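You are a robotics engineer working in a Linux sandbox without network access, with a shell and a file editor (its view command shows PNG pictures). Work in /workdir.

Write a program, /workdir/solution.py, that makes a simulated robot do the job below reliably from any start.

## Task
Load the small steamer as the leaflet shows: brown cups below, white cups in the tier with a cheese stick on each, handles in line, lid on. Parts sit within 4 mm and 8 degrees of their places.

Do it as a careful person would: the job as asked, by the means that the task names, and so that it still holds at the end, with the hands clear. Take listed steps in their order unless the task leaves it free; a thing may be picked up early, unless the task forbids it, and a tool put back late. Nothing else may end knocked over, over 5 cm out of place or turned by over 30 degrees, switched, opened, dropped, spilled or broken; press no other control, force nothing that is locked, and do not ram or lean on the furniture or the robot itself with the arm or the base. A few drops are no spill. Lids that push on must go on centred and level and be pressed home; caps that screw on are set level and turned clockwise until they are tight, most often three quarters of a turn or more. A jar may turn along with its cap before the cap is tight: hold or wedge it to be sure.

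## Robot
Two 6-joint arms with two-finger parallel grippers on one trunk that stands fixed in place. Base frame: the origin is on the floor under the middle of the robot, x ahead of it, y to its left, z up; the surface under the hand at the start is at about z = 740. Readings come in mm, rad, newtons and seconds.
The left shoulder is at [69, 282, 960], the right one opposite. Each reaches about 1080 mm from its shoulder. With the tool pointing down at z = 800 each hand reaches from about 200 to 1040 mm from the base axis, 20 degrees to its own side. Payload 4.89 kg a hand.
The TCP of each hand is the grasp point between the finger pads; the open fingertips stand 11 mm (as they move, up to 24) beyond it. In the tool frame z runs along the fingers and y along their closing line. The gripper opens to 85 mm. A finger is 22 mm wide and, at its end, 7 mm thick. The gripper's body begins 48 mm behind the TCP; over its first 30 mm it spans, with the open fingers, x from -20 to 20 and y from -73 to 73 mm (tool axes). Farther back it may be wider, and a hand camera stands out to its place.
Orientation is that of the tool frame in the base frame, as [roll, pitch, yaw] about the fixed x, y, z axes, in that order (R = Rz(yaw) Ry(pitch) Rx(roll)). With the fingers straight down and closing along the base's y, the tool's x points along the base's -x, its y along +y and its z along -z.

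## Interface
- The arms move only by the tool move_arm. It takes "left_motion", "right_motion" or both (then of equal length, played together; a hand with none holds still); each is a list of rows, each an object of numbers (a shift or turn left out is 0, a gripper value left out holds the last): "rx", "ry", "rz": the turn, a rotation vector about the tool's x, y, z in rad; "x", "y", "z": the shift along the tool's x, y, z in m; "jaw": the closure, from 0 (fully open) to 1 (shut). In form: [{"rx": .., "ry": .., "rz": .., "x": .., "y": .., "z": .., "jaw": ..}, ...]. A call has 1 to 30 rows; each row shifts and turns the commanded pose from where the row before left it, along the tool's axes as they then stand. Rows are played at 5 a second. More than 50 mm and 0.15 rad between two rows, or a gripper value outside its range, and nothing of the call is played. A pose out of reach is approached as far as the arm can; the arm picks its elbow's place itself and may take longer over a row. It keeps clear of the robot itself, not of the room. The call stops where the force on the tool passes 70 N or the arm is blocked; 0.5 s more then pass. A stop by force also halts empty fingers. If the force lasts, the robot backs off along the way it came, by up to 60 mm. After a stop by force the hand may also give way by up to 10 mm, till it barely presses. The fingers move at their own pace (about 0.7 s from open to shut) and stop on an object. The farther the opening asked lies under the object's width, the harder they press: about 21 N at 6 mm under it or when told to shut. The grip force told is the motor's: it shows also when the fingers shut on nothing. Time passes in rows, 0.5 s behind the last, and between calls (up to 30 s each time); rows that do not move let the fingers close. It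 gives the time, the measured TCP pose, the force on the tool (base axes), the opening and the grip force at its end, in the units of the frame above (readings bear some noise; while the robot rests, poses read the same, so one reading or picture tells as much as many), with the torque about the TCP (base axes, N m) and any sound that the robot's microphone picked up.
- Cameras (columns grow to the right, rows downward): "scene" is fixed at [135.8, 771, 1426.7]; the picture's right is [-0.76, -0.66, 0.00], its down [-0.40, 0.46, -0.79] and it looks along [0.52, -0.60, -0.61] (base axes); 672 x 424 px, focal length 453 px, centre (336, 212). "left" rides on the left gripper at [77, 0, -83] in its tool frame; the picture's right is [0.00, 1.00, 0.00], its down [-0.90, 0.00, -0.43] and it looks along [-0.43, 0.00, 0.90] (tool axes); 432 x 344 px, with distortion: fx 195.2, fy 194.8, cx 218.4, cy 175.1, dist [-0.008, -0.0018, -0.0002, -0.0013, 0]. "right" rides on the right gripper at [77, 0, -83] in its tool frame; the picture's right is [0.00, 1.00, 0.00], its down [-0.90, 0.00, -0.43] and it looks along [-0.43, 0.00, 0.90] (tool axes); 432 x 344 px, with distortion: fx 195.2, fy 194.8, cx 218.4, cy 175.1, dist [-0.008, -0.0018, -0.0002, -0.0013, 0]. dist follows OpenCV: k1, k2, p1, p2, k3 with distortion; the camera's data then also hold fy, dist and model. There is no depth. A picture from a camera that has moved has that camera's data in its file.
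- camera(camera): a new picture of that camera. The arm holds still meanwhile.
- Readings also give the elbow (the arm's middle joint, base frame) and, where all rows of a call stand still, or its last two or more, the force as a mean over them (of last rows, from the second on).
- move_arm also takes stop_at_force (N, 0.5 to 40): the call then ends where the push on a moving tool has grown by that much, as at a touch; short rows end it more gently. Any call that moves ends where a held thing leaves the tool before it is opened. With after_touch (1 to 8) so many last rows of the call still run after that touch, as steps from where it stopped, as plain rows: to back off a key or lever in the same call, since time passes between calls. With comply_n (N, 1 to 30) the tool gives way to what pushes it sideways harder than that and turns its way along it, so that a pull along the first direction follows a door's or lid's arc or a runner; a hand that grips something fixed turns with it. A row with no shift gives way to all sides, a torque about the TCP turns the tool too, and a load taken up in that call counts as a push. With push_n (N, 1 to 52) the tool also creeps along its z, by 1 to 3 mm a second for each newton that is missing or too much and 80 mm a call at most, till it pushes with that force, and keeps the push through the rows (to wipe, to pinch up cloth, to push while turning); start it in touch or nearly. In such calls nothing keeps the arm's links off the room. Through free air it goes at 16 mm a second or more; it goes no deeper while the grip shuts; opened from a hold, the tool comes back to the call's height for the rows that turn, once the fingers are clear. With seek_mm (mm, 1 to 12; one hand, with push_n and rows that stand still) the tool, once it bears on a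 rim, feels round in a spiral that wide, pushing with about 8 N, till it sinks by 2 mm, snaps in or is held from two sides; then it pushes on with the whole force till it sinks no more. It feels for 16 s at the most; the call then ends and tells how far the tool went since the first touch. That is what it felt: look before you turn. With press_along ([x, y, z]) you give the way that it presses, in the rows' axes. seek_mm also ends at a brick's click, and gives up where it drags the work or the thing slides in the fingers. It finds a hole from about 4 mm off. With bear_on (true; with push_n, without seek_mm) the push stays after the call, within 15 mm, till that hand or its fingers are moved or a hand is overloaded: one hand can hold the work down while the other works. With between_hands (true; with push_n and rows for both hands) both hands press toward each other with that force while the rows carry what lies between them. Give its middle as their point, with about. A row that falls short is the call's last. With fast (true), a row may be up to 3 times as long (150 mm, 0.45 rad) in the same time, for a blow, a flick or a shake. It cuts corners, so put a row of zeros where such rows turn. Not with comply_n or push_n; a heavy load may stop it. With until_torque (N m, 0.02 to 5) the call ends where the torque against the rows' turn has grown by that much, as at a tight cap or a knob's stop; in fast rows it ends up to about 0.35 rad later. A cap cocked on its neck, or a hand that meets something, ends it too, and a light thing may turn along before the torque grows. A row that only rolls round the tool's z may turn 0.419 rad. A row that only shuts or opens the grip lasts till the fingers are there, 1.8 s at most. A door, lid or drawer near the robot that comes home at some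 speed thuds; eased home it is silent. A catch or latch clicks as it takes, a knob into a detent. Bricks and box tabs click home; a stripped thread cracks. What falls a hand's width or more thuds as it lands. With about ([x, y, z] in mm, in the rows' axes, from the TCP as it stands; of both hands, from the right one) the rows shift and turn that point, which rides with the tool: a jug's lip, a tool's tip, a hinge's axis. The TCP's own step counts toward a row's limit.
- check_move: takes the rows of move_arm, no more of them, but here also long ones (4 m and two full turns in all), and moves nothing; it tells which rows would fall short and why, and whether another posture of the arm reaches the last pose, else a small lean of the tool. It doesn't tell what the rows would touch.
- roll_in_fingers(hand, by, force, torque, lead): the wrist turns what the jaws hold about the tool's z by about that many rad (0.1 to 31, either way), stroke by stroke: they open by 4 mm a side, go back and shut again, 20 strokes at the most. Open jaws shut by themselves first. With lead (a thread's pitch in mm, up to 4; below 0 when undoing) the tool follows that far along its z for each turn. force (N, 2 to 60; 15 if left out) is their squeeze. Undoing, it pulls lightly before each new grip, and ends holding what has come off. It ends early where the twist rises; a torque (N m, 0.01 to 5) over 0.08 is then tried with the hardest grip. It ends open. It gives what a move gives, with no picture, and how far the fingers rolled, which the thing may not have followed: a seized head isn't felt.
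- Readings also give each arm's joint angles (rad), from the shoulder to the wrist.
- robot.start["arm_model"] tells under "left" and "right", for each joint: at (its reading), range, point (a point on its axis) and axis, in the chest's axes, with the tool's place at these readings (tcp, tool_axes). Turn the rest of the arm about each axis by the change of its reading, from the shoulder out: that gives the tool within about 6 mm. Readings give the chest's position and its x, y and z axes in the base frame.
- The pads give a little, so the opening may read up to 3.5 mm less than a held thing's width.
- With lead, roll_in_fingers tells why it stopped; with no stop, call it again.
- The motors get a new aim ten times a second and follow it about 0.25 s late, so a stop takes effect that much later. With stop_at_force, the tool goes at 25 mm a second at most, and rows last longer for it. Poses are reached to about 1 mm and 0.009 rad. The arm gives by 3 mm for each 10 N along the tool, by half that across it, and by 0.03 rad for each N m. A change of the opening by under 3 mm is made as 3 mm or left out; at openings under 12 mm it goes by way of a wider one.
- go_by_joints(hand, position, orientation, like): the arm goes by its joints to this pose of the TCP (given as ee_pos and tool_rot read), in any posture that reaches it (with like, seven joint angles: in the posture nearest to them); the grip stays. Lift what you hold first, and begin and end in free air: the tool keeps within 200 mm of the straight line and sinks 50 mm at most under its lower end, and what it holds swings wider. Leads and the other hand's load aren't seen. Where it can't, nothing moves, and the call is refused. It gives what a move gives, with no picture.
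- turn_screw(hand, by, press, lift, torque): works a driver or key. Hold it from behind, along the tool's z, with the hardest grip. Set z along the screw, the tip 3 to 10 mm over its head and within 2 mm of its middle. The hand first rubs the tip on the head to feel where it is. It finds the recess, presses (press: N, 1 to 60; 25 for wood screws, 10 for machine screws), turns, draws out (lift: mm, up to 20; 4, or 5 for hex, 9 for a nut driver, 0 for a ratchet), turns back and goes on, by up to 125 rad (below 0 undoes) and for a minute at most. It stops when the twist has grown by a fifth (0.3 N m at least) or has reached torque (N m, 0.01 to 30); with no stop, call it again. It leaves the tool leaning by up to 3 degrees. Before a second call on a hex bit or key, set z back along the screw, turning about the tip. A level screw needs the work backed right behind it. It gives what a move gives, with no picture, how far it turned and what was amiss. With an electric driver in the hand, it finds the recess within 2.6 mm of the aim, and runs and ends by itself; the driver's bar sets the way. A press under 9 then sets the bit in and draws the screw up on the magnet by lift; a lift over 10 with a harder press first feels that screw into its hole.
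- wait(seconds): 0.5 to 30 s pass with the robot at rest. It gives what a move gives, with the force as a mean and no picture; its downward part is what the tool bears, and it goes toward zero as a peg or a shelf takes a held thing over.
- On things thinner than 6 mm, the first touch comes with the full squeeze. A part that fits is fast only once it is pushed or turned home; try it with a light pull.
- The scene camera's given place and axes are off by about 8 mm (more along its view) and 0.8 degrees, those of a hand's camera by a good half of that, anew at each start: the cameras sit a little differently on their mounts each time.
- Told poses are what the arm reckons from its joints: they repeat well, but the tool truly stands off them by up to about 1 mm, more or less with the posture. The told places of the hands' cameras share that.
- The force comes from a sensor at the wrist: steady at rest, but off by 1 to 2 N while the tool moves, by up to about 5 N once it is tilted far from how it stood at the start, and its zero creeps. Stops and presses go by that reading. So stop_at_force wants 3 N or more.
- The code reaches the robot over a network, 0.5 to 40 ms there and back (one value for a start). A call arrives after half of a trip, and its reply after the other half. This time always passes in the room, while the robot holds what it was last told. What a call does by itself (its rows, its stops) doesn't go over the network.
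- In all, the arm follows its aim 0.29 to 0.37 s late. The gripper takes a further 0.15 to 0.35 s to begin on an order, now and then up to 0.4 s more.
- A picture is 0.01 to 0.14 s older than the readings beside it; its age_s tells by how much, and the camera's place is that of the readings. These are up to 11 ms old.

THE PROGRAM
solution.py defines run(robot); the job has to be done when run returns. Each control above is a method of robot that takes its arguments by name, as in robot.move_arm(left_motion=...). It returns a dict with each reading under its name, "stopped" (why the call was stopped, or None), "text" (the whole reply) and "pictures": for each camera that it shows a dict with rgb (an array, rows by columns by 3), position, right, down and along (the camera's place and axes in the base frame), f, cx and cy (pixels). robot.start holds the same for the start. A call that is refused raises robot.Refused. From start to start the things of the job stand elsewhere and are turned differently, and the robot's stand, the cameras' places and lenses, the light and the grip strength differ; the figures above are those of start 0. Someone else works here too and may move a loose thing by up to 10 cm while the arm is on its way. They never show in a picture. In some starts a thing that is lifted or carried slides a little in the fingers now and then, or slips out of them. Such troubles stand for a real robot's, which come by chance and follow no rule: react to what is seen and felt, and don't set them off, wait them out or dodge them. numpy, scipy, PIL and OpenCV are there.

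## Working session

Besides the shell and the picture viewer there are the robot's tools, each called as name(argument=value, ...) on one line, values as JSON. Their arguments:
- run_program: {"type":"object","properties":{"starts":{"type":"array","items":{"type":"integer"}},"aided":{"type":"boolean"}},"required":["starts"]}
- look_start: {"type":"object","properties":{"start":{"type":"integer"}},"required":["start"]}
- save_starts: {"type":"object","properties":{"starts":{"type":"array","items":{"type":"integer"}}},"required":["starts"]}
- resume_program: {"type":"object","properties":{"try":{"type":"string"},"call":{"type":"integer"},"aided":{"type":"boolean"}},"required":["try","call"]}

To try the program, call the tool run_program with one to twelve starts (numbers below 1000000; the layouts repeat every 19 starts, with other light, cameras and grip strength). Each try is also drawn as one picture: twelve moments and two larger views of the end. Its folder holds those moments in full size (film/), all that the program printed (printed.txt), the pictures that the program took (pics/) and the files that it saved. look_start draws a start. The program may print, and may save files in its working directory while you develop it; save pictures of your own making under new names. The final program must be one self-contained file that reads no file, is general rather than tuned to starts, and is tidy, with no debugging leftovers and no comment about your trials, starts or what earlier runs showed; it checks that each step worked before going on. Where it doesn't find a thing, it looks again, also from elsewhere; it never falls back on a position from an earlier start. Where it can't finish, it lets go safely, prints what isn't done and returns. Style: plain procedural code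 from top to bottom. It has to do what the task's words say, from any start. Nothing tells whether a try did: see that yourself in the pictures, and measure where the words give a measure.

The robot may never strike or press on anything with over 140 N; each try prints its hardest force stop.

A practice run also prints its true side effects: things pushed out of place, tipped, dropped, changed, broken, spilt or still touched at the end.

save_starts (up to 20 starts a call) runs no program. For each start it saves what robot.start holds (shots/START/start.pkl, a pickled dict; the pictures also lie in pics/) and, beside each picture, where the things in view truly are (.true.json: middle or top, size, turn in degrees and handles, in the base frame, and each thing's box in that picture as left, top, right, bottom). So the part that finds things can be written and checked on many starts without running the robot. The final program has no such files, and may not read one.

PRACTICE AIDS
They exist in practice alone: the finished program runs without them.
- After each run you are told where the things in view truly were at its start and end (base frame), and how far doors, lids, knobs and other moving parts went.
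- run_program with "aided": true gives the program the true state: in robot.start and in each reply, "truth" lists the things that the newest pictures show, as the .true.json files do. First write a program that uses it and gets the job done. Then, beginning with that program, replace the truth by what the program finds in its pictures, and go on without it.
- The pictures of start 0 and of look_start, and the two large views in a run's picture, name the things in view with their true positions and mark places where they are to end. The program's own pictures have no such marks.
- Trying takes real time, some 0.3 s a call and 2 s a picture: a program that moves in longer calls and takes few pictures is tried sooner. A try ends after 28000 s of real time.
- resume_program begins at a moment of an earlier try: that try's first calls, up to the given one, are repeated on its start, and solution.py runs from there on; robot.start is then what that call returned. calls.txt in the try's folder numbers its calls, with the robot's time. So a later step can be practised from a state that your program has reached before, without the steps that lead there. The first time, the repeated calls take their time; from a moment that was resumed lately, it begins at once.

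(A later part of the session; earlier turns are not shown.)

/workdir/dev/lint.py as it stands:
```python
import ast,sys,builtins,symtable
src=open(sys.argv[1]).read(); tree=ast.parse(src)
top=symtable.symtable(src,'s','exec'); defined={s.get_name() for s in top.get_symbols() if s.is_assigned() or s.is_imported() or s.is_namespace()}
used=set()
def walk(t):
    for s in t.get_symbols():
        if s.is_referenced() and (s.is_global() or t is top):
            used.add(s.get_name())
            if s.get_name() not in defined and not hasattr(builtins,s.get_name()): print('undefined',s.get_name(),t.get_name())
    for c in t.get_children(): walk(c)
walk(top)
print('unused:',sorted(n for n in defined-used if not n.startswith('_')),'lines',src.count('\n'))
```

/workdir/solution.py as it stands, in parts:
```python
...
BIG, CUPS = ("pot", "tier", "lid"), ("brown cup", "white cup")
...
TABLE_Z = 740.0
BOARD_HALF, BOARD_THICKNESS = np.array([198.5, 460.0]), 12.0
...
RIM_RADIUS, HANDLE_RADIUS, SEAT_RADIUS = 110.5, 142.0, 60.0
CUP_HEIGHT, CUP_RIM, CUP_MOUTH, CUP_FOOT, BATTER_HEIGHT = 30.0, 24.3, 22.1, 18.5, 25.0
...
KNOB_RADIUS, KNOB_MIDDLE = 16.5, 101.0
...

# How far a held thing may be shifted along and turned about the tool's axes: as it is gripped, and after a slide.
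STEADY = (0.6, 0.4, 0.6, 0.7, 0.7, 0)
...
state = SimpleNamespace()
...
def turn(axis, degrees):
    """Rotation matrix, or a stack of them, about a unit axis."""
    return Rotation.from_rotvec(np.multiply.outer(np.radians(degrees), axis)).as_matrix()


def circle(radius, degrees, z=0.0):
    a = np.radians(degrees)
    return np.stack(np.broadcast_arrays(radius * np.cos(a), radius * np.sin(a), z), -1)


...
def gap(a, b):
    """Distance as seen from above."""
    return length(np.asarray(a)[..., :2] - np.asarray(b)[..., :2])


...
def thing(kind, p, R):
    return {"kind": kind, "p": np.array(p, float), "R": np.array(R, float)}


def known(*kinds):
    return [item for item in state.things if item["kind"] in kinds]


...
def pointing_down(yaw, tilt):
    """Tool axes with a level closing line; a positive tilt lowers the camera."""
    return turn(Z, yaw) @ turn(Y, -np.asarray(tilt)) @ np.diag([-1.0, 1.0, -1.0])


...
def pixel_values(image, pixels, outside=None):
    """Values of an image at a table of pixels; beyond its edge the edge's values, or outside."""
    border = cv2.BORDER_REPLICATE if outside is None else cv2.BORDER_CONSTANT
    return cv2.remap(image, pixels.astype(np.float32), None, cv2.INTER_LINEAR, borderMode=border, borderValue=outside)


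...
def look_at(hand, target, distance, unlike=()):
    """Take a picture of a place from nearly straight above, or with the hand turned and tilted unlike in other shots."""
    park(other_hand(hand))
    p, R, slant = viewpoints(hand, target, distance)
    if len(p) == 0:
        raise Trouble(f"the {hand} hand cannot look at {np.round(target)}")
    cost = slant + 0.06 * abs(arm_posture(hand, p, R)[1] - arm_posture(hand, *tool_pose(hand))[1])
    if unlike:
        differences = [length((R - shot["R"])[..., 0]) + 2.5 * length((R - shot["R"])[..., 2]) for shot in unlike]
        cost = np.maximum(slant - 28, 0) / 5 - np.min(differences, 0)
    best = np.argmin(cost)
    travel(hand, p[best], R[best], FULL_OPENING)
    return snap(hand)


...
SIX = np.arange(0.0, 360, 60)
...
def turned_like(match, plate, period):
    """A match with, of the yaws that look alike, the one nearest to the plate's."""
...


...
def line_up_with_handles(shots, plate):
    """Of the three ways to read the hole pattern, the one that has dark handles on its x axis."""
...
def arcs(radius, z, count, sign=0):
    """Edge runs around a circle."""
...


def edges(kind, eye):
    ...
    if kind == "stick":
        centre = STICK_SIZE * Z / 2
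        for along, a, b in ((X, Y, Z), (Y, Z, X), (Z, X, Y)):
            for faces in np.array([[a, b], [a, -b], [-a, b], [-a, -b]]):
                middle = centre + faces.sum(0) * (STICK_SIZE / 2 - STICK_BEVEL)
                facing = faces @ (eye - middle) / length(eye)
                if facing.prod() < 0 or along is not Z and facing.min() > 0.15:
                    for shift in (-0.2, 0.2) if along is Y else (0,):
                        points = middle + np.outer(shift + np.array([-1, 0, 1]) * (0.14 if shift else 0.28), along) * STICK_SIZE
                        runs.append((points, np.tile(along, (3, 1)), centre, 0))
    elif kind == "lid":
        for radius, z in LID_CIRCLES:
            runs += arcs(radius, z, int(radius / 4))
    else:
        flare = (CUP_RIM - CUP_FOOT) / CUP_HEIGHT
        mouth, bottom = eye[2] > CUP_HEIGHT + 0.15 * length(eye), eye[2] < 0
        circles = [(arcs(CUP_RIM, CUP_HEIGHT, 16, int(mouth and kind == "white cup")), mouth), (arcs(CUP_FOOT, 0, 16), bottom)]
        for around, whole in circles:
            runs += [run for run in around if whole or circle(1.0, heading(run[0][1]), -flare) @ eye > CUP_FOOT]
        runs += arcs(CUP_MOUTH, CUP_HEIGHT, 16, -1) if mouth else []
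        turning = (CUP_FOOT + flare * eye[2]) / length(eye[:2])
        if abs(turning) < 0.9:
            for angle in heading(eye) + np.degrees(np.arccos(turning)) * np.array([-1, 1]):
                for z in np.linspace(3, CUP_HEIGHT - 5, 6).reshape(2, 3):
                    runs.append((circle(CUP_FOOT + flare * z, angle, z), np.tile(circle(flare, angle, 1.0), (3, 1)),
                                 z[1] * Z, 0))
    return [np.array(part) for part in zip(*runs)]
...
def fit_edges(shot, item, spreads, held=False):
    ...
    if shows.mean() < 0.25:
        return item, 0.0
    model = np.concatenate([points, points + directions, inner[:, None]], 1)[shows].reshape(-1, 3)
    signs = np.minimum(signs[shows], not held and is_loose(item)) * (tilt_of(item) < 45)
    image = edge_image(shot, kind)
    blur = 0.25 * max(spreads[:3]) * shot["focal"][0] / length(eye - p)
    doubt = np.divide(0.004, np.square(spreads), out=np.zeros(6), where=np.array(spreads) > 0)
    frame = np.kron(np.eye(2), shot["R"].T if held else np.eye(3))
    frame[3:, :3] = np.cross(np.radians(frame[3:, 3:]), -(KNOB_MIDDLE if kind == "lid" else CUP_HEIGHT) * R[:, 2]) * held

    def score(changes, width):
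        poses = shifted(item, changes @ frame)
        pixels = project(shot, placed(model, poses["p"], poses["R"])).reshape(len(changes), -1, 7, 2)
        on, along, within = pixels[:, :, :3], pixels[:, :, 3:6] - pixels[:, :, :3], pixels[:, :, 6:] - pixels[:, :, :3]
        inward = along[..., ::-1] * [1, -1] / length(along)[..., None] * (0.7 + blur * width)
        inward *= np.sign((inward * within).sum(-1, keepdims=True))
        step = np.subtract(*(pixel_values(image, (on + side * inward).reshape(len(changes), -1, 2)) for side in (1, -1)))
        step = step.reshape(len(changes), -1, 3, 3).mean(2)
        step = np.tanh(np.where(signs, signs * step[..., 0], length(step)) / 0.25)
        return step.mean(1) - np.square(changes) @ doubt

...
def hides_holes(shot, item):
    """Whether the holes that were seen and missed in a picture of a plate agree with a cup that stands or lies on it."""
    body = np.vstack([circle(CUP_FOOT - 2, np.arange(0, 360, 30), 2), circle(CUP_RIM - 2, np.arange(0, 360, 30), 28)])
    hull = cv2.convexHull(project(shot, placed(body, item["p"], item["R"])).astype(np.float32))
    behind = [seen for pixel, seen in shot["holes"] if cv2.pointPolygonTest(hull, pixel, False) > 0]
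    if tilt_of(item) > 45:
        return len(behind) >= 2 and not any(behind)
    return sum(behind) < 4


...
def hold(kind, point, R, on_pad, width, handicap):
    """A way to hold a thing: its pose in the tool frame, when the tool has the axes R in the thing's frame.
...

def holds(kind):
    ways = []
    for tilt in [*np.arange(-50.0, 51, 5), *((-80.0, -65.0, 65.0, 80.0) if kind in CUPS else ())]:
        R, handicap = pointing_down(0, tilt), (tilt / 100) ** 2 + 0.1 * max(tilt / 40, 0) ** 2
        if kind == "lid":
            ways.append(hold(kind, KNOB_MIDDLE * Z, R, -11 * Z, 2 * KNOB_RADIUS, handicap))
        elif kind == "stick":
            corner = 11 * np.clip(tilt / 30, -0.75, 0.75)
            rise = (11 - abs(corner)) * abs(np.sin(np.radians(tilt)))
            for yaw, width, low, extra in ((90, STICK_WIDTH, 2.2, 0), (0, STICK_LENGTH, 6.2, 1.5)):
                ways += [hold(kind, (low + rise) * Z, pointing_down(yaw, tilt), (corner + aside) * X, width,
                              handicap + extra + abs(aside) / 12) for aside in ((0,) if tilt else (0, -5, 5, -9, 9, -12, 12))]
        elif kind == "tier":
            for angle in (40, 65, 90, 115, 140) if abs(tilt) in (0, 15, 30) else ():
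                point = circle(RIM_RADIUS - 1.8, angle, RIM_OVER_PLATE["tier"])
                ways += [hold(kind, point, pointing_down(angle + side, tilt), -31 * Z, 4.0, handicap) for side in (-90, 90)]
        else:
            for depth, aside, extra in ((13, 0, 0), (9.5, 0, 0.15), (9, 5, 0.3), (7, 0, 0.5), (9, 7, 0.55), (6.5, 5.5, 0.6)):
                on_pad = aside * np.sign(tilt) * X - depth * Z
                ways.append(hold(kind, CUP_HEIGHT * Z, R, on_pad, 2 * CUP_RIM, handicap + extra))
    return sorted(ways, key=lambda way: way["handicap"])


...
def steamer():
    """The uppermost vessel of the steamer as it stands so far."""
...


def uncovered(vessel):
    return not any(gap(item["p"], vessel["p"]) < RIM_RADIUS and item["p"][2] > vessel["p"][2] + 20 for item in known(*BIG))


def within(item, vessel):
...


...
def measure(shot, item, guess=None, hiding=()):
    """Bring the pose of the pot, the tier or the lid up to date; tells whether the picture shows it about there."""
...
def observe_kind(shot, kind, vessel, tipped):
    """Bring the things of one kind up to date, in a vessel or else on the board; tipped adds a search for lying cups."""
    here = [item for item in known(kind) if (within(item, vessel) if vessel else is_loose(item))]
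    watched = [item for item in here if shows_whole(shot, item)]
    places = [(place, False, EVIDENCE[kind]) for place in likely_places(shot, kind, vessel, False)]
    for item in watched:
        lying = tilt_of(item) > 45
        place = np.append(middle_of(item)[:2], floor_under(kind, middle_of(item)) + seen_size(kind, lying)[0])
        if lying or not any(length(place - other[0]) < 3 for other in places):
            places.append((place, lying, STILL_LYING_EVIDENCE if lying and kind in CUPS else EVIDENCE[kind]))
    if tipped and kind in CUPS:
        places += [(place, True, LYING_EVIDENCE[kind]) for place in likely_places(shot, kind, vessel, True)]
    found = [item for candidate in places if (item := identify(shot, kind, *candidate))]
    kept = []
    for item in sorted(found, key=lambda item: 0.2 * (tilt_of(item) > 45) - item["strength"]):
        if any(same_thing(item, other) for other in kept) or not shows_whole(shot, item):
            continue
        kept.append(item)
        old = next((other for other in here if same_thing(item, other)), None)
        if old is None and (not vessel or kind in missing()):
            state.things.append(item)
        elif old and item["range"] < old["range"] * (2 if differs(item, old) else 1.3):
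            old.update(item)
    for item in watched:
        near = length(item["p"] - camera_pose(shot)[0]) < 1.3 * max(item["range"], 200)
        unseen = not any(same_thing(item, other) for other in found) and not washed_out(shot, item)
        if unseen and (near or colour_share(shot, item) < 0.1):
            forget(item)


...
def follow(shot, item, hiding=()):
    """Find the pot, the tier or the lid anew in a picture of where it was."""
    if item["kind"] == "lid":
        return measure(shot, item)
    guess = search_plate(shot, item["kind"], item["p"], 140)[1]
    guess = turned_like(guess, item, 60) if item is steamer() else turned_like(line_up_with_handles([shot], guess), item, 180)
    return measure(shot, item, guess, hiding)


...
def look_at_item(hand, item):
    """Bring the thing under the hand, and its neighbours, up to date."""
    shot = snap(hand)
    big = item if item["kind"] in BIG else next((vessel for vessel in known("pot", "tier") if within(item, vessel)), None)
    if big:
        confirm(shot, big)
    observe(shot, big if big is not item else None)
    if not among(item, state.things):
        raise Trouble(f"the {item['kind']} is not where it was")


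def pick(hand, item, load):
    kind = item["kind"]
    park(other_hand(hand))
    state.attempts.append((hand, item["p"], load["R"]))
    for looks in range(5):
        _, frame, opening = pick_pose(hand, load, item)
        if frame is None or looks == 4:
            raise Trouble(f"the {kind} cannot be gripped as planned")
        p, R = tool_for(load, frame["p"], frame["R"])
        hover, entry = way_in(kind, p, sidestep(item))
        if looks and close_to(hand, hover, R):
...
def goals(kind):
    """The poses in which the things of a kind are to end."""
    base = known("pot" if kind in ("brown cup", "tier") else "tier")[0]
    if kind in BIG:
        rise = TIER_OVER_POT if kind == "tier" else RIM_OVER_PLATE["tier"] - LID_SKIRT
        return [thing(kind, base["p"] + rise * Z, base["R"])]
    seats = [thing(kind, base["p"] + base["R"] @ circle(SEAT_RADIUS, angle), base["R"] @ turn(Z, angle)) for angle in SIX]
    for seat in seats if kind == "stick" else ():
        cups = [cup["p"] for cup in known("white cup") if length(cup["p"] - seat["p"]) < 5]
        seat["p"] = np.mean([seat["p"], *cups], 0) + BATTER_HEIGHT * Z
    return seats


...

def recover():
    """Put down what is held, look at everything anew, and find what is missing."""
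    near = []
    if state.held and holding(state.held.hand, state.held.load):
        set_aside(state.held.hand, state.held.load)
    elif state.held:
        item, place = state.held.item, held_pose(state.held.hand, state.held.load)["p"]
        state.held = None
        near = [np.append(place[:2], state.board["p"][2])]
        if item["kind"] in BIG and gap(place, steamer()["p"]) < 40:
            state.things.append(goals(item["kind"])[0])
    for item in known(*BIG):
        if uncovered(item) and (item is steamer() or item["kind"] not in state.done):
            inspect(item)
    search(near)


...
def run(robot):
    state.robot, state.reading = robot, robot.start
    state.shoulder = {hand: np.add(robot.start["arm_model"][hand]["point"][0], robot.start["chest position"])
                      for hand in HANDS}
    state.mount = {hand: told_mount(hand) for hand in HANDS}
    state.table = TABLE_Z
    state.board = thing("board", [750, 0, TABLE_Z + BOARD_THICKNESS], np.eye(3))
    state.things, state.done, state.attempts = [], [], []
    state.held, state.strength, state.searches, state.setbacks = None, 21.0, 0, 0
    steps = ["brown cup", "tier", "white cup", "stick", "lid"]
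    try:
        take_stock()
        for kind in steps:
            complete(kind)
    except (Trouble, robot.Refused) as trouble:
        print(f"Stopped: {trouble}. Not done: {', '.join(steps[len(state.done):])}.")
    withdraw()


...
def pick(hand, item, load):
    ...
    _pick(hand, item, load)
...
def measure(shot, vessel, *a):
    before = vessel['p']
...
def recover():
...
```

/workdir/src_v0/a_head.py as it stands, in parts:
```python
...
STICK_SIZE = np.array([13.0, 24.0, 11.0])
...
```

```bash
cd /workdir && python3 - <<'EOF'
import sys; sys.path.insert(0,'dev'); from ed import F
with F('b_cam') as rep:
    rep('''    """Take a picture of a place from nearly straight above, or with the hand turned and tilted unlike in other shots."""''',
        '''    """Take a picture of a place from nearly straight above, or from an angle unlike those of other shots."""''')
with F('c_see') as rep:
    rep('''                        points = middle + np.outer(shift + np.array([-1, 0, 1]) * (0.14 if shift else 0.28), along) * STICK_SIZE
                        runs.append((points, np.tile(along, (3, 1)), centre, 0))
''', '''                        shares = shift + np.array([-1, 0, 1]) * (0.14 if shift else 0.28)
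                        runs.append((middle + np.outer(shares, along) * STICK_SIZE, np.tile(along, (3, 1)), centre, 0))
''')
    rep('''        circles = [(arcs(CUP_RIM, CUP_HEIGHT, 16, int(mouth and kind == "white cup")), mouth), (arcs(CUP_FOOT, 0, 16), bottom)]
        for around, whole in circles:
''', '''        rim = arcs(CUP_RIM, CUP_HEIGHT, 16, int(mouth and kind == "white cup"))
        for around, whole in ((rim, mouth), (arcs(CUP_FOOT, 0, 16), bottom)):
''')
    rep('''    frame[3:, :3] = np.cross(np.radians(frame[3:, 3:]), -(KNOB_MIDDLE if kind == "lid" else CUP_HEIGHT) * R[:, 2]) * held
''', '''    gripped = (KNOB_MIDDLE if kind == "lid" else CUP_HEIGHT) * R[:, 2]
    frame[3:, :3] = np.cross(np.radians(frame[3:, 3:]), -gripped) * held
''')
    rep('''        step = np.subtract(*(pixel_values(image, (on + side * inward).reshape(len(changes), -1, 2)) for side in (1, -1)))
        step = step.reshape(len(changes), -1, 3, 3).mean(2)
''', '''        sides = [pixel_values(image, (on + side * inward).reshape(len(changes), -1, 2)) for side in (1, -1)]
        step = np.subtract(*sides).reshape(len(changes), -1, 3, 3).mean(2)
''')
    rep('''    """Whether the holes that were seen and missed in a picture of a plate agree with a cup that stands or lies on it."""''',
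        '''    """Whether the holes that were seen and missed in a picture of a plate agree with a cup on it."""''')
with F('d_plan') as rep:
    rep('''                ways += [hold(kind, (low + rise) * Z, pointing_down(yaw, tilt), (corner + aside) * X, width,
                              handicap + extra + abs(aside) / 12) for aside in ((0,) if tilt else (0, -5, 5, -9, 9, -12, 12))]
''', '''                for aside in (0,) if tilt else (0, -5, 5, -9, 9, -12, 12):
                    ways.append(hold(kind, (low + rise) * Z, pointing_down(yaw, tilt), (corner + aside) * X, width,
                                     handicap + extra + abs(aside) / 12))
''')
    rep('''                ways += [hold(kind, point, pointing_down(angle + side, tilt), -31 * Z, 4.0, handicap) for side in (-90, 90)]
''', '''                for side in (-90, 90):
                    ways.append(hold(kind, point, pointing_down(angle + side, tilt), -31 * Z, 4.0, handicap))
''')
    rep('''            for depth, aside, extra in ((13, 0, 0), (9.5, 0, 0.15), (9, 5, 0.3), (7, 0, 0.5), (9, 7, 0.55), (6.5, 5.5, 0.6)):
''', '''            for depth, aside, extra in CUP_GRIPS:
''')
    rep('''def holds(kind):
''', '''def holds(kind):
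    """All ways to hold a kind of thing, the best first."""
''')
with F('a_head') as rep:
    rep('''# How far a held thing may be shifted''', '''# Grips on a cup: how far the fingertips reach under its rim, how far off its middle, and how much worse that is.
CUP_GRIPS = ((13, 0, 0), (9.5, 0, 0.15), (9, 5, 0.3), (7, 0, 0.5), (9, 7, 0.55), (6.5, 5.5, 0.6))

# How far a held thing may be shifted''')
with F('e_track') as rep:
    rep('''    return not any(gap(item["p"], vessel["p"]) < RIM_RADIUS and item["p"][2] > vessel["p"][2] + 20 for item in known(*BIG))
''', '''    return not any(gap(item["p"], vessel["p"]) < RIM_RADIUS and item["p"][2] > vessel["p"][2] + 20
                   for item in known(*BIG))
''')
    rep('''    """Bring the things of one kind up to date, in a vessel or else on the board; tipped adds a search for lying cups."""''',
        '''    """Bring the things of one kind up to date, in a vessel or else on the board; tipped also seeks lying cups."""''')
    rep('''    guess = turned_like(guess, item, 60) if item is steamer() else turned_like(line_up_with_handles([shot], guess), item, 180)
    return measure(shot, item, guess, hiding)
''', '''    if item is steamer():
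        return measure(shot, item, turned_like(guess, item, 60), hiding)
    return measure(shot, item, turned_like(line_up_with_handles([shot], guess), item, 180), hiding)
''')
with F('f_job') as rep:
    rep('''    big = item if item["kind"] in BIG else next((vessel for vessel in known("pot", "tier") if within(item, vessel)), None)
''', '''    around = (vessel for vessel in known("pot", "tier") if within(item, vessel))
    big = item if item["kind"] in BIG else next(around, None)
''')
    rep('''    seats = [thing(kind, base["p"] + base["R"] @ circle(SEAT_RADIUS, angle), base["R"] @ turn(Z, angle)) for angle in SIX]
''', '''    seats = [thing(kind, base["p"] + base["R"] @ circle(SEAT_RADIUS, angle), base["R"] @ turn(Z, angle))
             for angle in SIX]
''')
    rep('''def pick(hand, item, load):
''', '''def pick(hand, item, load):
    """Look at a thing from over it, grip it with the given hold, lift it, and see that it came along."""
''')
    rep('''def recover():''', '''def recover():''')
    rep('''    state.table = TABLE_Z
    state.board = thing("board", [750, 0, TABLE_Z + BOARD_THICKNESS], np.eye(3))
''', '''    # Until the board has been seen, it is taken to lie ahead on the table, only to keep the hands clear of it.
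    state.table = TABLE_Z
    state.board = thing("board", [750, 0, TABLE_Z + BOARD_THICKNESS], np.eye(3))
''')
import re
for f in ('b_cam','c_see','d_plan','e_track','f_job'):
    p='src/%s.py'%f; s=open(p).read(); open(p,'w').write('\n\n'+s.strip('\n')+'\n')
EOF
awk 'length > 120 {print FILENAME": "FNR": "length}' src/*.py
cat > final.sh <<'EOF'
cd /workdir && cat src/*.py > solution.py && python3 dev/lint.py solution.py
EOF
sh final.sh; python3 -m pyflakes solution.py 2>&1 | head; python3 -m pycodestyle --max-line-length=120 solution.py 2>&1 | head; grep -n "^# ----" -B3 solution.py | head -60; grep -n "open(\|pickle\|truth\|print" solution.py
```

```text
unused: ['run'] lines 1698
python3.13: No module named pyflakes
python3.13: No module named pycodestyle
65-    """A step did not work out."""
66-
67-
68:# ---------------------------------------------------------------- geometry
--
142-    return BOARD_HALF[0] + 30 + 0.25 * local[..., 2] - local[..., 0]
143-
144-
145:# ---------------------------------------------------------------- reach and clearance
--
252-    return (room - radii[:, None]).min(-2)
253-
254-
255:# ---------------------------------------------------------------- moving
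--
372-
373-
374-
375:# ---------------------------------------------------------------- cameras
--
478-    return snap(hand)
479-
480-
481:# ---------------------------------------------------------------- the pot and the tier
--
614-    return line_up_with_handles(shots, shifted(pot, np.array([*fit.x[6:9], 0, 0, fit.x[9]])))
615-
616-
617:# ---------------------------------------------------------------- colours and edges
--
757-    return shifted(item, change @ frame), score(change[None], 0)[0]
758-
759-
760:# ---------------------------------------------------------------- finding things
--
996-    return best
997-
998-
999:# ---------------------------------------------------------------- choosing grasps
--
1131-    return best
1132-
1133-
1134:# ---------------------------------------------------------------- keeping track
--
1330-            observe(shot, None, missing())
1331-
1332-
1333:# ---------------------------------------------------------------- picking and placing
--
1528-    raise Trouble(f"no {items[0]['kind']} can be gripped")
1529-
1530-
1531:# ---------------------------------------------------------------- the job
1620:            print(f"Trouble: {trouble}.")
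1641:                print(f"Trouble: {trouble}.")
1678:            print(f"The {hand} hand stays where it is: {trouble}.")
1697:        print(f"Stopped: {trouble}. Not done: {', '.join(steps[len(state.done):])}.")
```

```bash
cd /workdir && python3 - <<'EOF'
p='src/a_head.py'; s=open(p).read(); open(p,'w').write(s.rstrip('\n')+'\n')
EOF
sh final.sh && python3 -c "
import re;s=open('solution.py').read();print(len(re.findall(r'\n\n\n\n',s)))" && cp solution.py clean_035.py
```

```text
unused: ['run'] lines 1697
0
```

run_program(starts=[100,101,102,103,104,105,106,107,108,109])

```text
start 100: the program ran to its end; ended at 927 s after 462 calls; force stops 0; side effects: none; picture: runs/035_start100/film.png
truly, at the start (base frame, mm): small steamer pot middle [747.0, -11.0, 814.0], turned -180.0 degrees; small steamer tier middle [779.0, 293.0, 785.0], turned -68.0 degrees; small steamer lid middle [839.0, -285.0, 806.0], turned 171.0 degrees; brown batter cup middle [549.0, 190.0, 767.0], turned 42.0 degrees; white batter cup middle [517.0, -333.0, 767.0], turned 61.0 degrees; cheese stick middle [573.0, 103.0, 757.0], turned -86.0 degrees; brown batter cup middle [521.0, 290.0, 767.0], turned 130.0 degrees; white batter cup middle [594.0, -181.0, 767.0], turned 156.0 degrees; cheese stick middle [573.0, 53.0, 757.0], turned -96.0 degrees; brown batter cup middle [544.0, 379.0, 767.0], turned -40.0 degrees; white batter cup middle [529.0, -421.0, 767.0], turned 44.0 degrees; cheese stick middle [561.0, -102.0, 757.0], turned -13.0 degrees; brown batter cup middle [629.0, 223.0, 767.0], turned -90.0 degrees; white batter cup middle [649.0, -279.0, 767.0], turned 174.0 degrees; cheese stick middle [484.0, 91.0, 745.0], turned -88.0 degrees;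 brown batter cup middle [629.0, 303.0, 767.0], turned -90.0 degrees
truly, at the end (base frame, mm): small steamer pot middle [747.0, -11.0, 814.0], turned -180.0 degrees; small steamer tier middle [747.0, -11.0, 900.0], turned -180.0 degrees; small steamer lid middle [748.0, -12.0, 978.0], turned 172.0 degrees; purple puto pack middle [696.0, -735.0, 762.0], turned 3.0 degrees
Trouble: the right hand did not get to [777. -63. 939.]: stopped in row 11 (right hand): the held thing left the tool; the commanded pose is now the measured one.
Trouble: the stick is not where it was.

start 101: the program ran to its end; ended at 974 s after 490 calls; force stops 0; side effects: none; picture: runs/035_start101/film.png
truly, at the start (base frame, mm): small steamer pot middle [876.0, -22.0, 814.0], turned -90.0 degrees; small steamer tier middle [879.0, 293.0, 785.0], turned -68.0 degrees; small steamer lid middle [936.0, -316.0, 806.0], turned -86.0 degrees; brown batter cup middle [651.0, 223.0, 767.0], turned -90.0 degrees; white batter cup middle [712.0, -181.0, 767.0], turned -135.0 degrees; cheese stick middle [690.0, 147.0, 757.0], turned 65.0 degrees; brown batter cup middle [651.0, 303.0, 767.0], turned -90.0 degrees; white batter cup middle [581.0, -346.0, 761.0], turned 90.0 degrees; cheese stick middle [645.0, 160.0, 757.0], turned -142.0 degrees; brown batter cup middle [651.0, 383.0, 767.0], turned -90.0 degrees; white batter cup middle [665.0, -430.0, 767.0], turned -86.0 degrees; cheese stick middle [732.0, -25.0, 757.0], turned 97.0 degrees; brown batter cup middle [729.0, 223.0, 767.0], turned -90.0 degrees; white batter cup middle [612.0, -142.0, 767.0], turned 132.0 degrees; cheese stick middle [788.0, -324.0, 757.0], turned 108.0 degrees; brown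 batter cup middle [729.0, 303.0, 767.0], turned -90.0 degrees
truly, at the end (base frame, mm): small steamer pot middle [876.0, -22.0, 814.0], turned -90.0 degrees; small steamer tier middle [874.0, -22.0, 900.0], turned -91.0 degrees; small steamer lid middle [875.0, -21.0, 978.0], turned -87.0 degrees; purple puto pack middle [796.0, -735.0, 762.0], turned 3.0 degrees
Trouble: the white cup did not go down into its place.
Trouble: the stick has slipped out.
Trouble: the stick is not where it was.

start 102: the program ran to its end; ended at 799 s after 410 calls; force stops 0; side effects: none; picture: runs/035_start102/film.png
truly, at the start (base frame, mm): small steamer pot middle [826.0, 78.0, 814.0], turned -90.0 degrees; small steamer tier middle [829.0, 393.0, 785.0], turned -68.0 degrees; small steamer lid middle [829.0, -227.0, 806.0], turned -90.0 degrees; brown batter cup middle [601.0, 323.0, 767.0], turned -90.0 degrees; white batter cup middle [573.0, -170.0, 767.0], turned -42.0 degrees; cheese stick middle [636.0, 244.0, 757.0], turned -50.0 degrees; brown batter cup middle [569.0, 411.0, 767.0], turned -104.0 degrees; white batter cup middle [601.0, -247.0, 767.0], turned -90.0 degrees; cheese stick middle [664.0, 172.0, 757.0], turned -156.0 degrees; brown batter cup middle [601.0, 483.0, 767.0], turned -90.0 degrees; white batter cup middle [567.0, -348.0, 767.0], turned -47.0 degrees; cheese stick middle [675.0, -178.0, 757.0], turned 6.0 degrees; brown batter cup middle [679.0, 323.0, 767.0], turned -90.0 degrees; white batter cup middle [675.0, -119.0, 767.0], turned 72.0 degrees; cheese stick middle [588.0, 163.0, 757.0], turned -7.0 degrees; brown batter cup middle [679.0, 403.0, 767.0], turned -90.0 degrees
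truly, at the end (base frame, mm): small steamer pot middle [826.0, 78.0, 814.0], turned -90.0 degrees; small steamer tier middle [826.0, 79.0, 900.0], turned -90.0 degrees; small steamer lid middle [826.0, 78.0, 978.0], turned -142.0 degrees; purple puto pack middle [746.0, -635.0, 762.0], turned 3.0 degrees; white puto pack middle [746.0, -730.0, 762.0], turned -2.0 degrees

start 103: the program ran to its end; ended at 829 s after 412 calls; force stops 0; side effects: none; picture: runs/035_start103/film.png
truly, at the start (base frame, mm): small steamer pot middle [776.0, 78.0, 814.0], turned -90.0 degrees; small steamer tier middle [779.0, 393.0, 785.0], turned -68.0 degrees; small steamer lid middle [776.0, -248.0, 806.0], turned -178.0 degrees; brown batter cup middle [551.0, 323.0, 767.0], turned -90.0 degrees; white batter cup middle [515.0, 46.0, 767.0], turned 60.0 degrees; cheese stick middle [561.0, 174.0, 757.0], turned -41.0 degrees; brown batter cup middle [551.0, 403.0, 767.0], turned -90.0 degrees; white batter cup middle [551.0, -247.0, 767.0], turned -90.0 degrees; cheese stick middle [555.0, 273.0, 757.0], turned -130.0 degrees; brown batter cup middle [551.0, 483.0, 767.0], turned -90.0 degrees; white batter cup middle [515.0, -51.0, 767.0], turned 47.0 degrees; cheese stick middle [576.0, -26.0, 757.0], turned -118.0 degrees; brown batter cup middle [629.0, 323.0, 767.0], turned -90.0 degrees; white batter cup middle [591.0, -160.0, 767.0], turned 165.0 degrees; cheese stick middle [609.0, 52.0, 757.0], turned 172.0 degrees; brown batter cup middle [629.0, 403.0, 767.0], turned -90.0 degrees
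truly, at the end (base frame, mm): small steamer pot middle [776.0, 78.0, 814.0], turned -90.0 degrees; small steamer tier middle [776.0, 77.0, 900.0], turned -90.0 degrees; small steamer lid middle [775.0, 77.0, 978.0], turned -178.0 degrees; white batter cup middle [829.0, 108.0, 886.0], turned 68.0 degrees; cheese stick middle [776.0, 137.0, 901.0], turned -90.0 degrees; white batter cup middle [776.0, 17.0, 886.0], turned -112.0 degrees; cheese stick middle [827.0, 106.0, 901.0], turned -150.0 degrees; white batter cup middle [830.0, 47.0, 886.0], turned 2.0 degrees; cheese stick middle [777.0, 17.0, 901.0], turned -90.0 degrees; brown batter cup middle [829.0, 108.0, 837.0], turned -90.0 degrees; white batter cup middle [776.0, 137.0, 886.0], turned 150.0 degrees; white batter cup middle [725.0, 47.0, 886.0], turned -64.0 degrees; cheese stick middle [726.0, 109.0, 901.0], turned 150.0 degrees; white batter cup middle [725.0, 108.0, 886.0], turned 35.0 degrees; cheese stick middle [829.0, 48.0, 901.0], turned 150.0 degrees; purple puto pack middle [696.0, -635.0, 762.0], turned 3.0 degrees

start 104: the program ran to its end; ended at 994 s after 484 calls; force stops 0; side effects: none; picture: runs/035_start104/film.png
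truly, at the start (base frame, mm): small steamer pot middle [926.0, 78.0, 814.0], turned -90.0 degrees; small steamer tier middle [929.0, 393.0, 785.0], turned -68.0 degrees; small steamer lid middle [929.0, -227.0, 806.0], turned -90.0 degrees; brown batter cup middle [704.0, 276.0, 767.0], turned 61.0 degrees; white batter cup middle [701.0, -167.0, 767.0], turned -90.0 degrees; cheese stick middle [723.0, 203.0, 757.0], turned -86.0 degrees; brown batter cup middle [683.0, 396.0, 767.0], turned 51.0 degrees; white batter cup middle [701.0, -247.0, 767.0], turned -90.0 degrees; cheese stick middle [761.0, 172.0, 757.0], turned 29.0 degrees; brown batter cup middle [701.0, 483.0, 767.0], turned -90.0 degrees; white batter cup middle [683.0, -343.0, 767.0], turned 56.0 degrees; cheese stick middle [780.0, -4.0, 757.0], turned 124.0 degrees; brown batter cup middle [779.0, 323.0, 767.0], turned -90.0 degrees; white batter cup middle [779.0, -167.0, 767.0], turned -90.0 degrees; cheese stick middle [778.0, -96.0, 757.0], turned 83.0 degrees; brown batter cup middle [760.0, 78.0, 767.0], turned 176.0 degrees
truly, at the end (base frame, mm): small steamer pot middle [926.0, 78.0, 814.0], turned -90.0 degrees; small steamer tier middle [926.0, 78.0, 900.0], turned -90.0 degrees; small steamer lid middle [927.0, 79.0, 978.0], turned -128.0 degrees; purple puto pack middle [846.0, -635.0, 762.0], turned 3.0 degrees
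Trouble: the brown cup is not where it was.
Trouble: the brown cup has slipped out.
Trouble: the left hand did not get to [ 926.  136. 1002.]: stopped in row 2 (left hand): the held thing left the tool; the commanded pose is now the measured one.

start 105: the program ran to its end; ended at 853 s after 425 calls; force stops 0; side effects: none; picture: runs/035_start105/film.png
truly, at the start (base frame, mm): small steamer pot middle [926.0, 78.0, 814.0], turned -90.0 degrees; small steamer tier middle [929.0, 393.0, 785.0], turned -68.0 degrees; small steamer lid middle [929.0, -227.0, 806.0], turned -90.0 degrees; brown batter cup middle [693.0, 292.0, 767.0], turned 153.0 degrees; white batter cup middle [701.0, -167.0, 767.0], turned -90.0 degrees; cheese stick middle [713.0, 162.0, 757.0], turned 123.0 degrees; brown batter cup middle [701.0, 403.0, 767.0], turned -90.0 degrees; white batter cup middle [701.0, -247.0, 767.0], turned -90.0 degrees; cheese stick middle [771.0, 166.0, 757.0], turned 169.0 degrees; brown batter cup middle [701.0, 483.0, 767.0], turned -90.0 degrees; white batter cup middle [706.0, -351.0, 767.0], turned -33.0 degrees; cheese stick middle [667.0, -16.0, 757.0], turned 69.0 degrees; brown batter cup middle [779.0, 323.0, 767.0], turned -90.0 degrees; white batter cup middle [779.0, -167.0, 767.0], turned -90.0 degrees; cheese stick middle [781.0, 75.0, 757.0], turned 84.0 degrees; brown batter cup middle [779.0, 403.0, 767.0], turned -90.0 degrees
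truly, at the end (base frame, mm): small steamer pot middle [926.0, 78.0, 814.0], turned -90.0 degrees; small steamer tier middle [926.0, 78.0, 900.0], turned -90.0 degrees; small steamer lid middle [926.0, 78.0, 978.0], turned -74.0 degrees; white batter cup middle [977.0, 108.0, 886.0], turned -119.0 degrees; cheese stick middle [978.0, 48.0, 901.0], turned 150.0 degrees; white batter cup middle [926.0, 139.0, 886.0], turned -89.0 degrees; cheese stick middle [979.0, 108.0, 901.0], turned -149.0 degrees; white batter cup middle [927.0, 17.0, 886.0], turned -55.0 degrees; cheese stick middle [926.0, 138.0, 901.0], turned 90.0 degrees; white batter cup middle [979.0, 47.0, 886.0], turned -82.0 degrees; white batter cup middle [874.0, 107.0, 886.0], turned -89.0 degrees; cheese stick middle [874.0, 46.0, 901.0], turned -150.0 degrees; white batter cup middle [874.0, 47.0, 886.0], turned -90.0 degrees; cheese stick middle [928.0, 18.0, 901.0], turned 90.0 degrees; purple puto pack middle [846.0, -635.0, 762.0], turned 3.0 degrees

start 106: the program ran to its end; ended at 816 s after 408 calls; force stops 0; side effects: none; picture: runs/035_start106/film.png
truly, at the start (base frame, mm): small steamer pot middle [826.0, -22.0, 814.0], turned -90.0 degrees; small steamer tier middle [829.0, 293.0, 785.0], turned -68.0 degrees; small steamer lid middle [829.0, -327.0, 806.0], turned -90.0 degrees; brown batter cup middle [595.0, 160.0, 767.0], turned -6.0 degrees; white batter cup middle [609.0, -282.0, 767.0], turned 8.0 degrees; cheese stick middle [665.0, 48.0, 757.0], turned -44.0 degrees; brown batter cup middle [566.0, 316.0, 767.0], turned 91.0 degrees; white batter cup middle [616.0, -357.0, 767.0], turned 105.0 degrees; cheese stick middle [594.0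, 105.0, 757.0], turned -36.0 degrees; brown batter cup middle [569.0, 403.0, 767.0], turned -153.0 degrees; white batter cup middle [601.0, -450.0, 767.0], turned 123.0 degrees; cheese stick middle [600.0, -183.0, 757.0], turned 162.0 degrees; brown batter cup middle [598.0, 232.0, 767.0], turned 90.0 degrees; white batter cup middle [679.0, -267.0, 767.0], turned -90.0 degrees; cheese stick middle [586.0, -124.0, 757.0], turned 0.0 degrees; brown batter cup middle [679.0, 303.0, 767.0], turned -90.0 degrees
truly, at the end (base frame, mm): small steamer pot middle [826.0, -22.0, 814.0], turned -90.0 degrees; small steamer tier middle [826.0, -23.0, 900.0], turned -90.0 degrees; small steamer lid middle [825.0, -24.0, 978.0], turned -67.0 degrees; white batter cup middle [774.0, 7.0, 886.0], turned -37.0 degrees; cheese stick middle [775.0, 7.0, 901.0], turned -30.0 degrees; white batter cup middle [826.0, 37.0, 886.0], turned 127.0 degrees; cheese stick middle [877.0, -53.0, 901.0], turned -30.0 degrees; white batter cup middle [878.0, 6.0, 886.0], turned 175.0 degrees; cheese stick middle [826.0, 37.0, 901.0], turned 89.0 degrees; brown batter cup middle [879.0, 8.0, 837.0], turned 97.0 degrees; white batter cup middle [774.0, -54.0, 886.0], turned -45.0 degrees; cheese stick middle [878.0, 6.0, 901.0], turned 30.0 degrees; white batter cup middle [878.0, -54.0, 886.0], turned -128.0 degrees; cheese stick middle [825.0, -82.0, 901.0], turned -90.0 degrees; white batter cup middle [826.0, -83.0, 886.0], turned -75.0 degrees; cheese stick middle [774.0, -53.0, 901.0], turned 30.0 degrees

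start 107: the program ran to its end; ended at 806 s after 421 calls; force stops 0; side effects: none; picture: runs/035_start107/film.png
truly, at the start (base frame, mm): small steamer pot middle [822.0, -64.0, 814.0], turned -89.0 degrees; small steamer tier middle [821.0, 251.0, 785.0], turned -67.0 degrees; small steamer lid middle [886.0, -349.0, 806.0], turned -7.0 degrees; brown batter cup middle [594.0, 179.0, 767.0], turned -89.0 degrees; white batter cup middle [591.0, -321.0, 767.0], turned -32.0 degrees; cheese stick middle [593.0, 78.0, 757.0], turned 10.0 degrees; brown batter cup middle [566.0, 257.0, 767.0], turned 82.0 degrees; white batter cup middle [654.0, -238.0, 767.0], turned 41.0 degrees; cheese stick middle [642.0, -16.0, 757.0], turned 173.0 degrees; brown batter cup middle [592.0, 339.0, 767.0], turned -89.0 degrees; white batter cup middle [580.0, -476.0, 767.0], turned -134.0 degrees; cheese stick middle [581.0, -231.0, 757.0], turned 45.0 degrees; brown batter cup middle [672.0, 180.0, 767.0], turned -89.0 degrees; white batter cup middle [678.0, -310.0, 767.0], turned -89.0 degrees; cheese stick middle [590.0, -390.0, 757.0], turned 154.0 degrees; brown batter cup middle [671.0, 260.0, 767.0], turned -89.0 degrees
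truly, at the end (base frame, mm): small steamer pot middle [822.0, -64.0, 814.0], turned -89.0 degrees; small steamer tier middle [821.0, -64.0, 900.0], turned -89.0 degrees; small steamer lid middle [821.0, -64.0, 978.0], turned 1.0 degrees; white batter cup middle [770.0, -94.0, 886.0], turned 36.0 degrees; cheese stick middle [873.0, -33.0, 901.0], turned 31.0 degrees; white batter cup middle [874.0, -94.0, 886.0], turned 48.0 degrees; cheese stick middle [769.0, -35.0, 901.0], turned 151.0 degrees; white batter cup middle [872.0, -33.0, 886.0], turned -80.0 degrees; cheese stick middle [822.0, -124.0, 901.0], turned 90.0 degrees; white batter cup middle [769.0, -35.0, 886.0], turned -134.0 degrees; cheese stick middle [873.0, -93.0, 901.0], turned 151.0 degrees; white batter cup middle [821.0, -3.0, 886.0], turned -59.0 degrees; white batter cup middle [821.0, -125.0, 886.0], turned -66.0 degrees; cheese stick middle [769.0, -94.0, 901.0], turned 31.0 degrees; purple puto pack middle [746.0, -785.0, 762.0], turned 3.0 degrees
Trouble: the brown cup is not where it was.

start 108: the program ran to its end; ended at 914 s after 457 calls; force stops 0; side effects: none; picture: runs/035_start108/film.png
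truly, at the start (base frame, mm): small steamer pot middle [869.0, 80.0, 814.0], turned -90.0 degrees; small steamer tier middle [872.0, 395.0, 785.0], turned -68.0 degrees; small steamer lid middle [873.0, -225.0, 806.0], turned -90.0 degrees; brown batter cup middle [644.0, 325.0, 767.0], turned -90.0 degrees; white batter cup middle [623.0, 47.0, 767.0], turned -83.0 degrees; cheese stick middle [720.0, 143.0, 757.0], turned 163.0 degrees; brown batter cup middle [644.0, 405.0, 767.0], turned -90.0 degrees; white batter cup middle [634.0, -249.0, 767.0], turned 33.0 degrees; cheese stick middle [685.0, 278.0, 757.0], turned -81.0 degrees; brown batter cup middle [623.0, 488.0, 767.0], turned -115.0 degrees; white batter cup middle [645.0, -325.0, 767.0], turned -90.0 degrees; cheese stick middle [660.0, -88.0, 757.0], turned 118.0 degrees; brown batter cup middle [722.0, 325.0, 767.0], turned -90.0 degrees; white batter cup middle [723.0, -165.0, 767.0], turned -90.0 degrees; cheese stick middle [669.0, -14.0, 757.0], turned 90.0 degrees; brown batter cup middle [722.0, 405.0, 767.0], turned -90.0 degrees
truly, at the end (base frame, mm): small steamer pot middle [869.0, 80.0, 814.0], turned -90.0 degrees; small steamer tier middle [871.0, 81.0, 900.0], turned -90.0 degrees; small steamer lid middle [871.0, 82.0, 978.0], turned -75.0 degrees; white batter cup middle [923.0, 112.0, 886.0], turned -90.0 degrees; cheese stick middle [818.0, 50.0, 901.0], turned -150.0 degrees; white batter cup middle [924.0, 51.0, 886.0], turned 100.0 degrees; cheese stick middle [924.0, 110.0, 901.0], turned -151.0 degrees; brown batter cup middle [921.0, 52.0, 837.0], turned 177.0 degrees; white batter cup middle [872.0, 22.0, 886.0], turned -104.0 degrees; cheese stick middle [818.0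, 111.0, 901.0], turned 150.0 degrees; white batter cup middle [870.0, 140.0, 886.0], turned -105.0 degrees; cheese stick middle [871.0, 141.0, 901.0], turned 90.0 degrees; white batter cup middle [819.0, 112.0, 886.0], turned -90.0 degrees; cheese stick middle [873.0, 22.0, 901.0], turned -90.0 degrees; white batter cup middle [818.0, 52.0, 886.0], turned -38.0 degrees; cheese stick middle [923.0, 53.0, 901.0], turned -30.0 degrees
Trouble: the white cup did not go down into its place.

start 109: the program ran to its end; ended at 880 s after 430 calls; force stops 0; side effects: none; picture: runs/035_start109/film.png
truly, at the start (base frame, mm): small steamer pot middle [823.0, 56.0, 814.0], turned -88.0 degrees; small steamer tier middle [817.0, 371.0, 785.0], turned -66.0 degrees; small steamer lid middle [835.0, -248.0, 806.0], turned -88.0 degrees; brown batter cup middle [591.0, 295.0, 767.0], turned -88.0 degrees; white batter cup middle [652.0, -40.0, 767.0], turned -160.0 degrees; cheese stick middle [664.0, 103.0, 757.0], turned 50.0 degrees; brown batter cup middle [589.0, 375.0, 767.0], turned -88.0 degrees; white batter cup middle [612.0, -169.0, 767.0], turned 148.0 degrees; cheese stick middle [618.0, 126.0, 757.0], turned -94.0 degrees; brown batter cup middle [587.0, 455.0, 767.0], turned -88.0 degrees; white batter cup middle [584.0, -293.0, 767.0], turned 13.0 degrees; cheese stick middle [583.0, -78.0, 757.0], turned 11.0 degrees; brown batter cup middle [669.0, 297.0, 767.0], turned -88.0 degrees; white batter cup middle [683.0, -193.0, 767.0], turned -88.0 degrees; cheese stick middle [672.0, -141.0, 757.0], turned 133.0 degrees; brown batter cup middle [667.0, 377.0, 767.0], turned -88.0 degrees
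truly, at the end (base frame, mm): small steamer pot middle [823.0, 56.0, 814.0], turned -88.0 degrees; small steamer tier middle [823.0, 57.0, 900.0], turned -88.0 degrees; small steamer lid middle [823.0, 56.0, 978.0], turned -64.0 degrees; white batter cup middle [875.0, 89.0, 886.0], turned -157.0 degrees; cheese stick middle [773.0, 25.0, 901.0], turned 32.0 degrees; white batter cup middle [820.0, 118.0, 886.0], turned 142.0 degrees; cheese stick middle [874.0, 89.0, 901.0], turned -148.0 degrees; white batter cup middle [875.0, 29.0, 886.0], turned 82.0 degrees; cheese stick middle [771.0, 86.0, 901.0], turned -28.0 degrees; brown batter cup middle [877.0, 28.0, 837.0], turned -170.0 degrees; white batter cup middle [825.0, -4.0, 886.0], turned -125.0 degrees; cheese stick middle [826.0, -2.0, 901.0], turned 92.0 degrees; white batter cup middle [772.0, 26.0, 886.0], turned -49.0 degrees; cheese stick middle [875.0, 29.0, 901.0], turned 152.0 degrees; white batter cup middle [771.0, 86.0, 886.0], turned -72.0 degrees; cheese stick middle [822.0, 117.0, 901.0], turned -89.0 degrees
Trouble: the brown cup was not gripped.
```

```bash
cd /workdir && cmp solution.py clean_035.py && ls runs/035_start100 runs/035_start100/film && ls runs/035_start100/pics | tail -12 && ls runs/035_start100/pics | wc -l && tail -30 runs/035_start100/calls.txt | cut -c1-200
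```

```text
runs/035_start100:
calls.txt
film
film.png
pics
printed.txt
solution.py

runs/035_start100/film:
00_0s.png
01_46s.png
02_72s.png
03_123s.png
04_174s.png
05_221s.png
06_308s.png
07_392s.png
08_539s.png
09_744s.png
10_825s.png
11_927s.png
487_left.json
487_left.png
490_left.json
490_left.png
492_left.json
492_left.png
495_right.json
495_right.png
502_right.json
502_right.png
511_left.json
511_left.png
194
433 863.6 s move_arm
434 864.9 s move_arm
435 866.4 s move_arm
436 867.3 s move_arm
437 867.3 s camera
438 873.3 s move_arm
439 873.3 s camera
440 875.6 s move_arm
441 875.7 s camera
442 882.3 s move_arm
443 885.8 s move_arm
444 885.8 s camera
445 887.2 s move_arm
446 889.4 s move_arm
447 891.5 s move_arm
448 892.8 s move_arm
449 894.1 s move_arm
450 897.0 s move_arm
451 897.1 s camera
452 898.1 s move_arm
453 899.7 s move_arm
454 903.5 s move_arm
455 904.8 s move_arm
456 906.3 s move_arm
457 907.2 s move_arm
458 911.5 s move_arm
459 918.1 s move_arm
460 918.2 s camera
461 925.1 s move_arm
462 927.0 s move_arm
```

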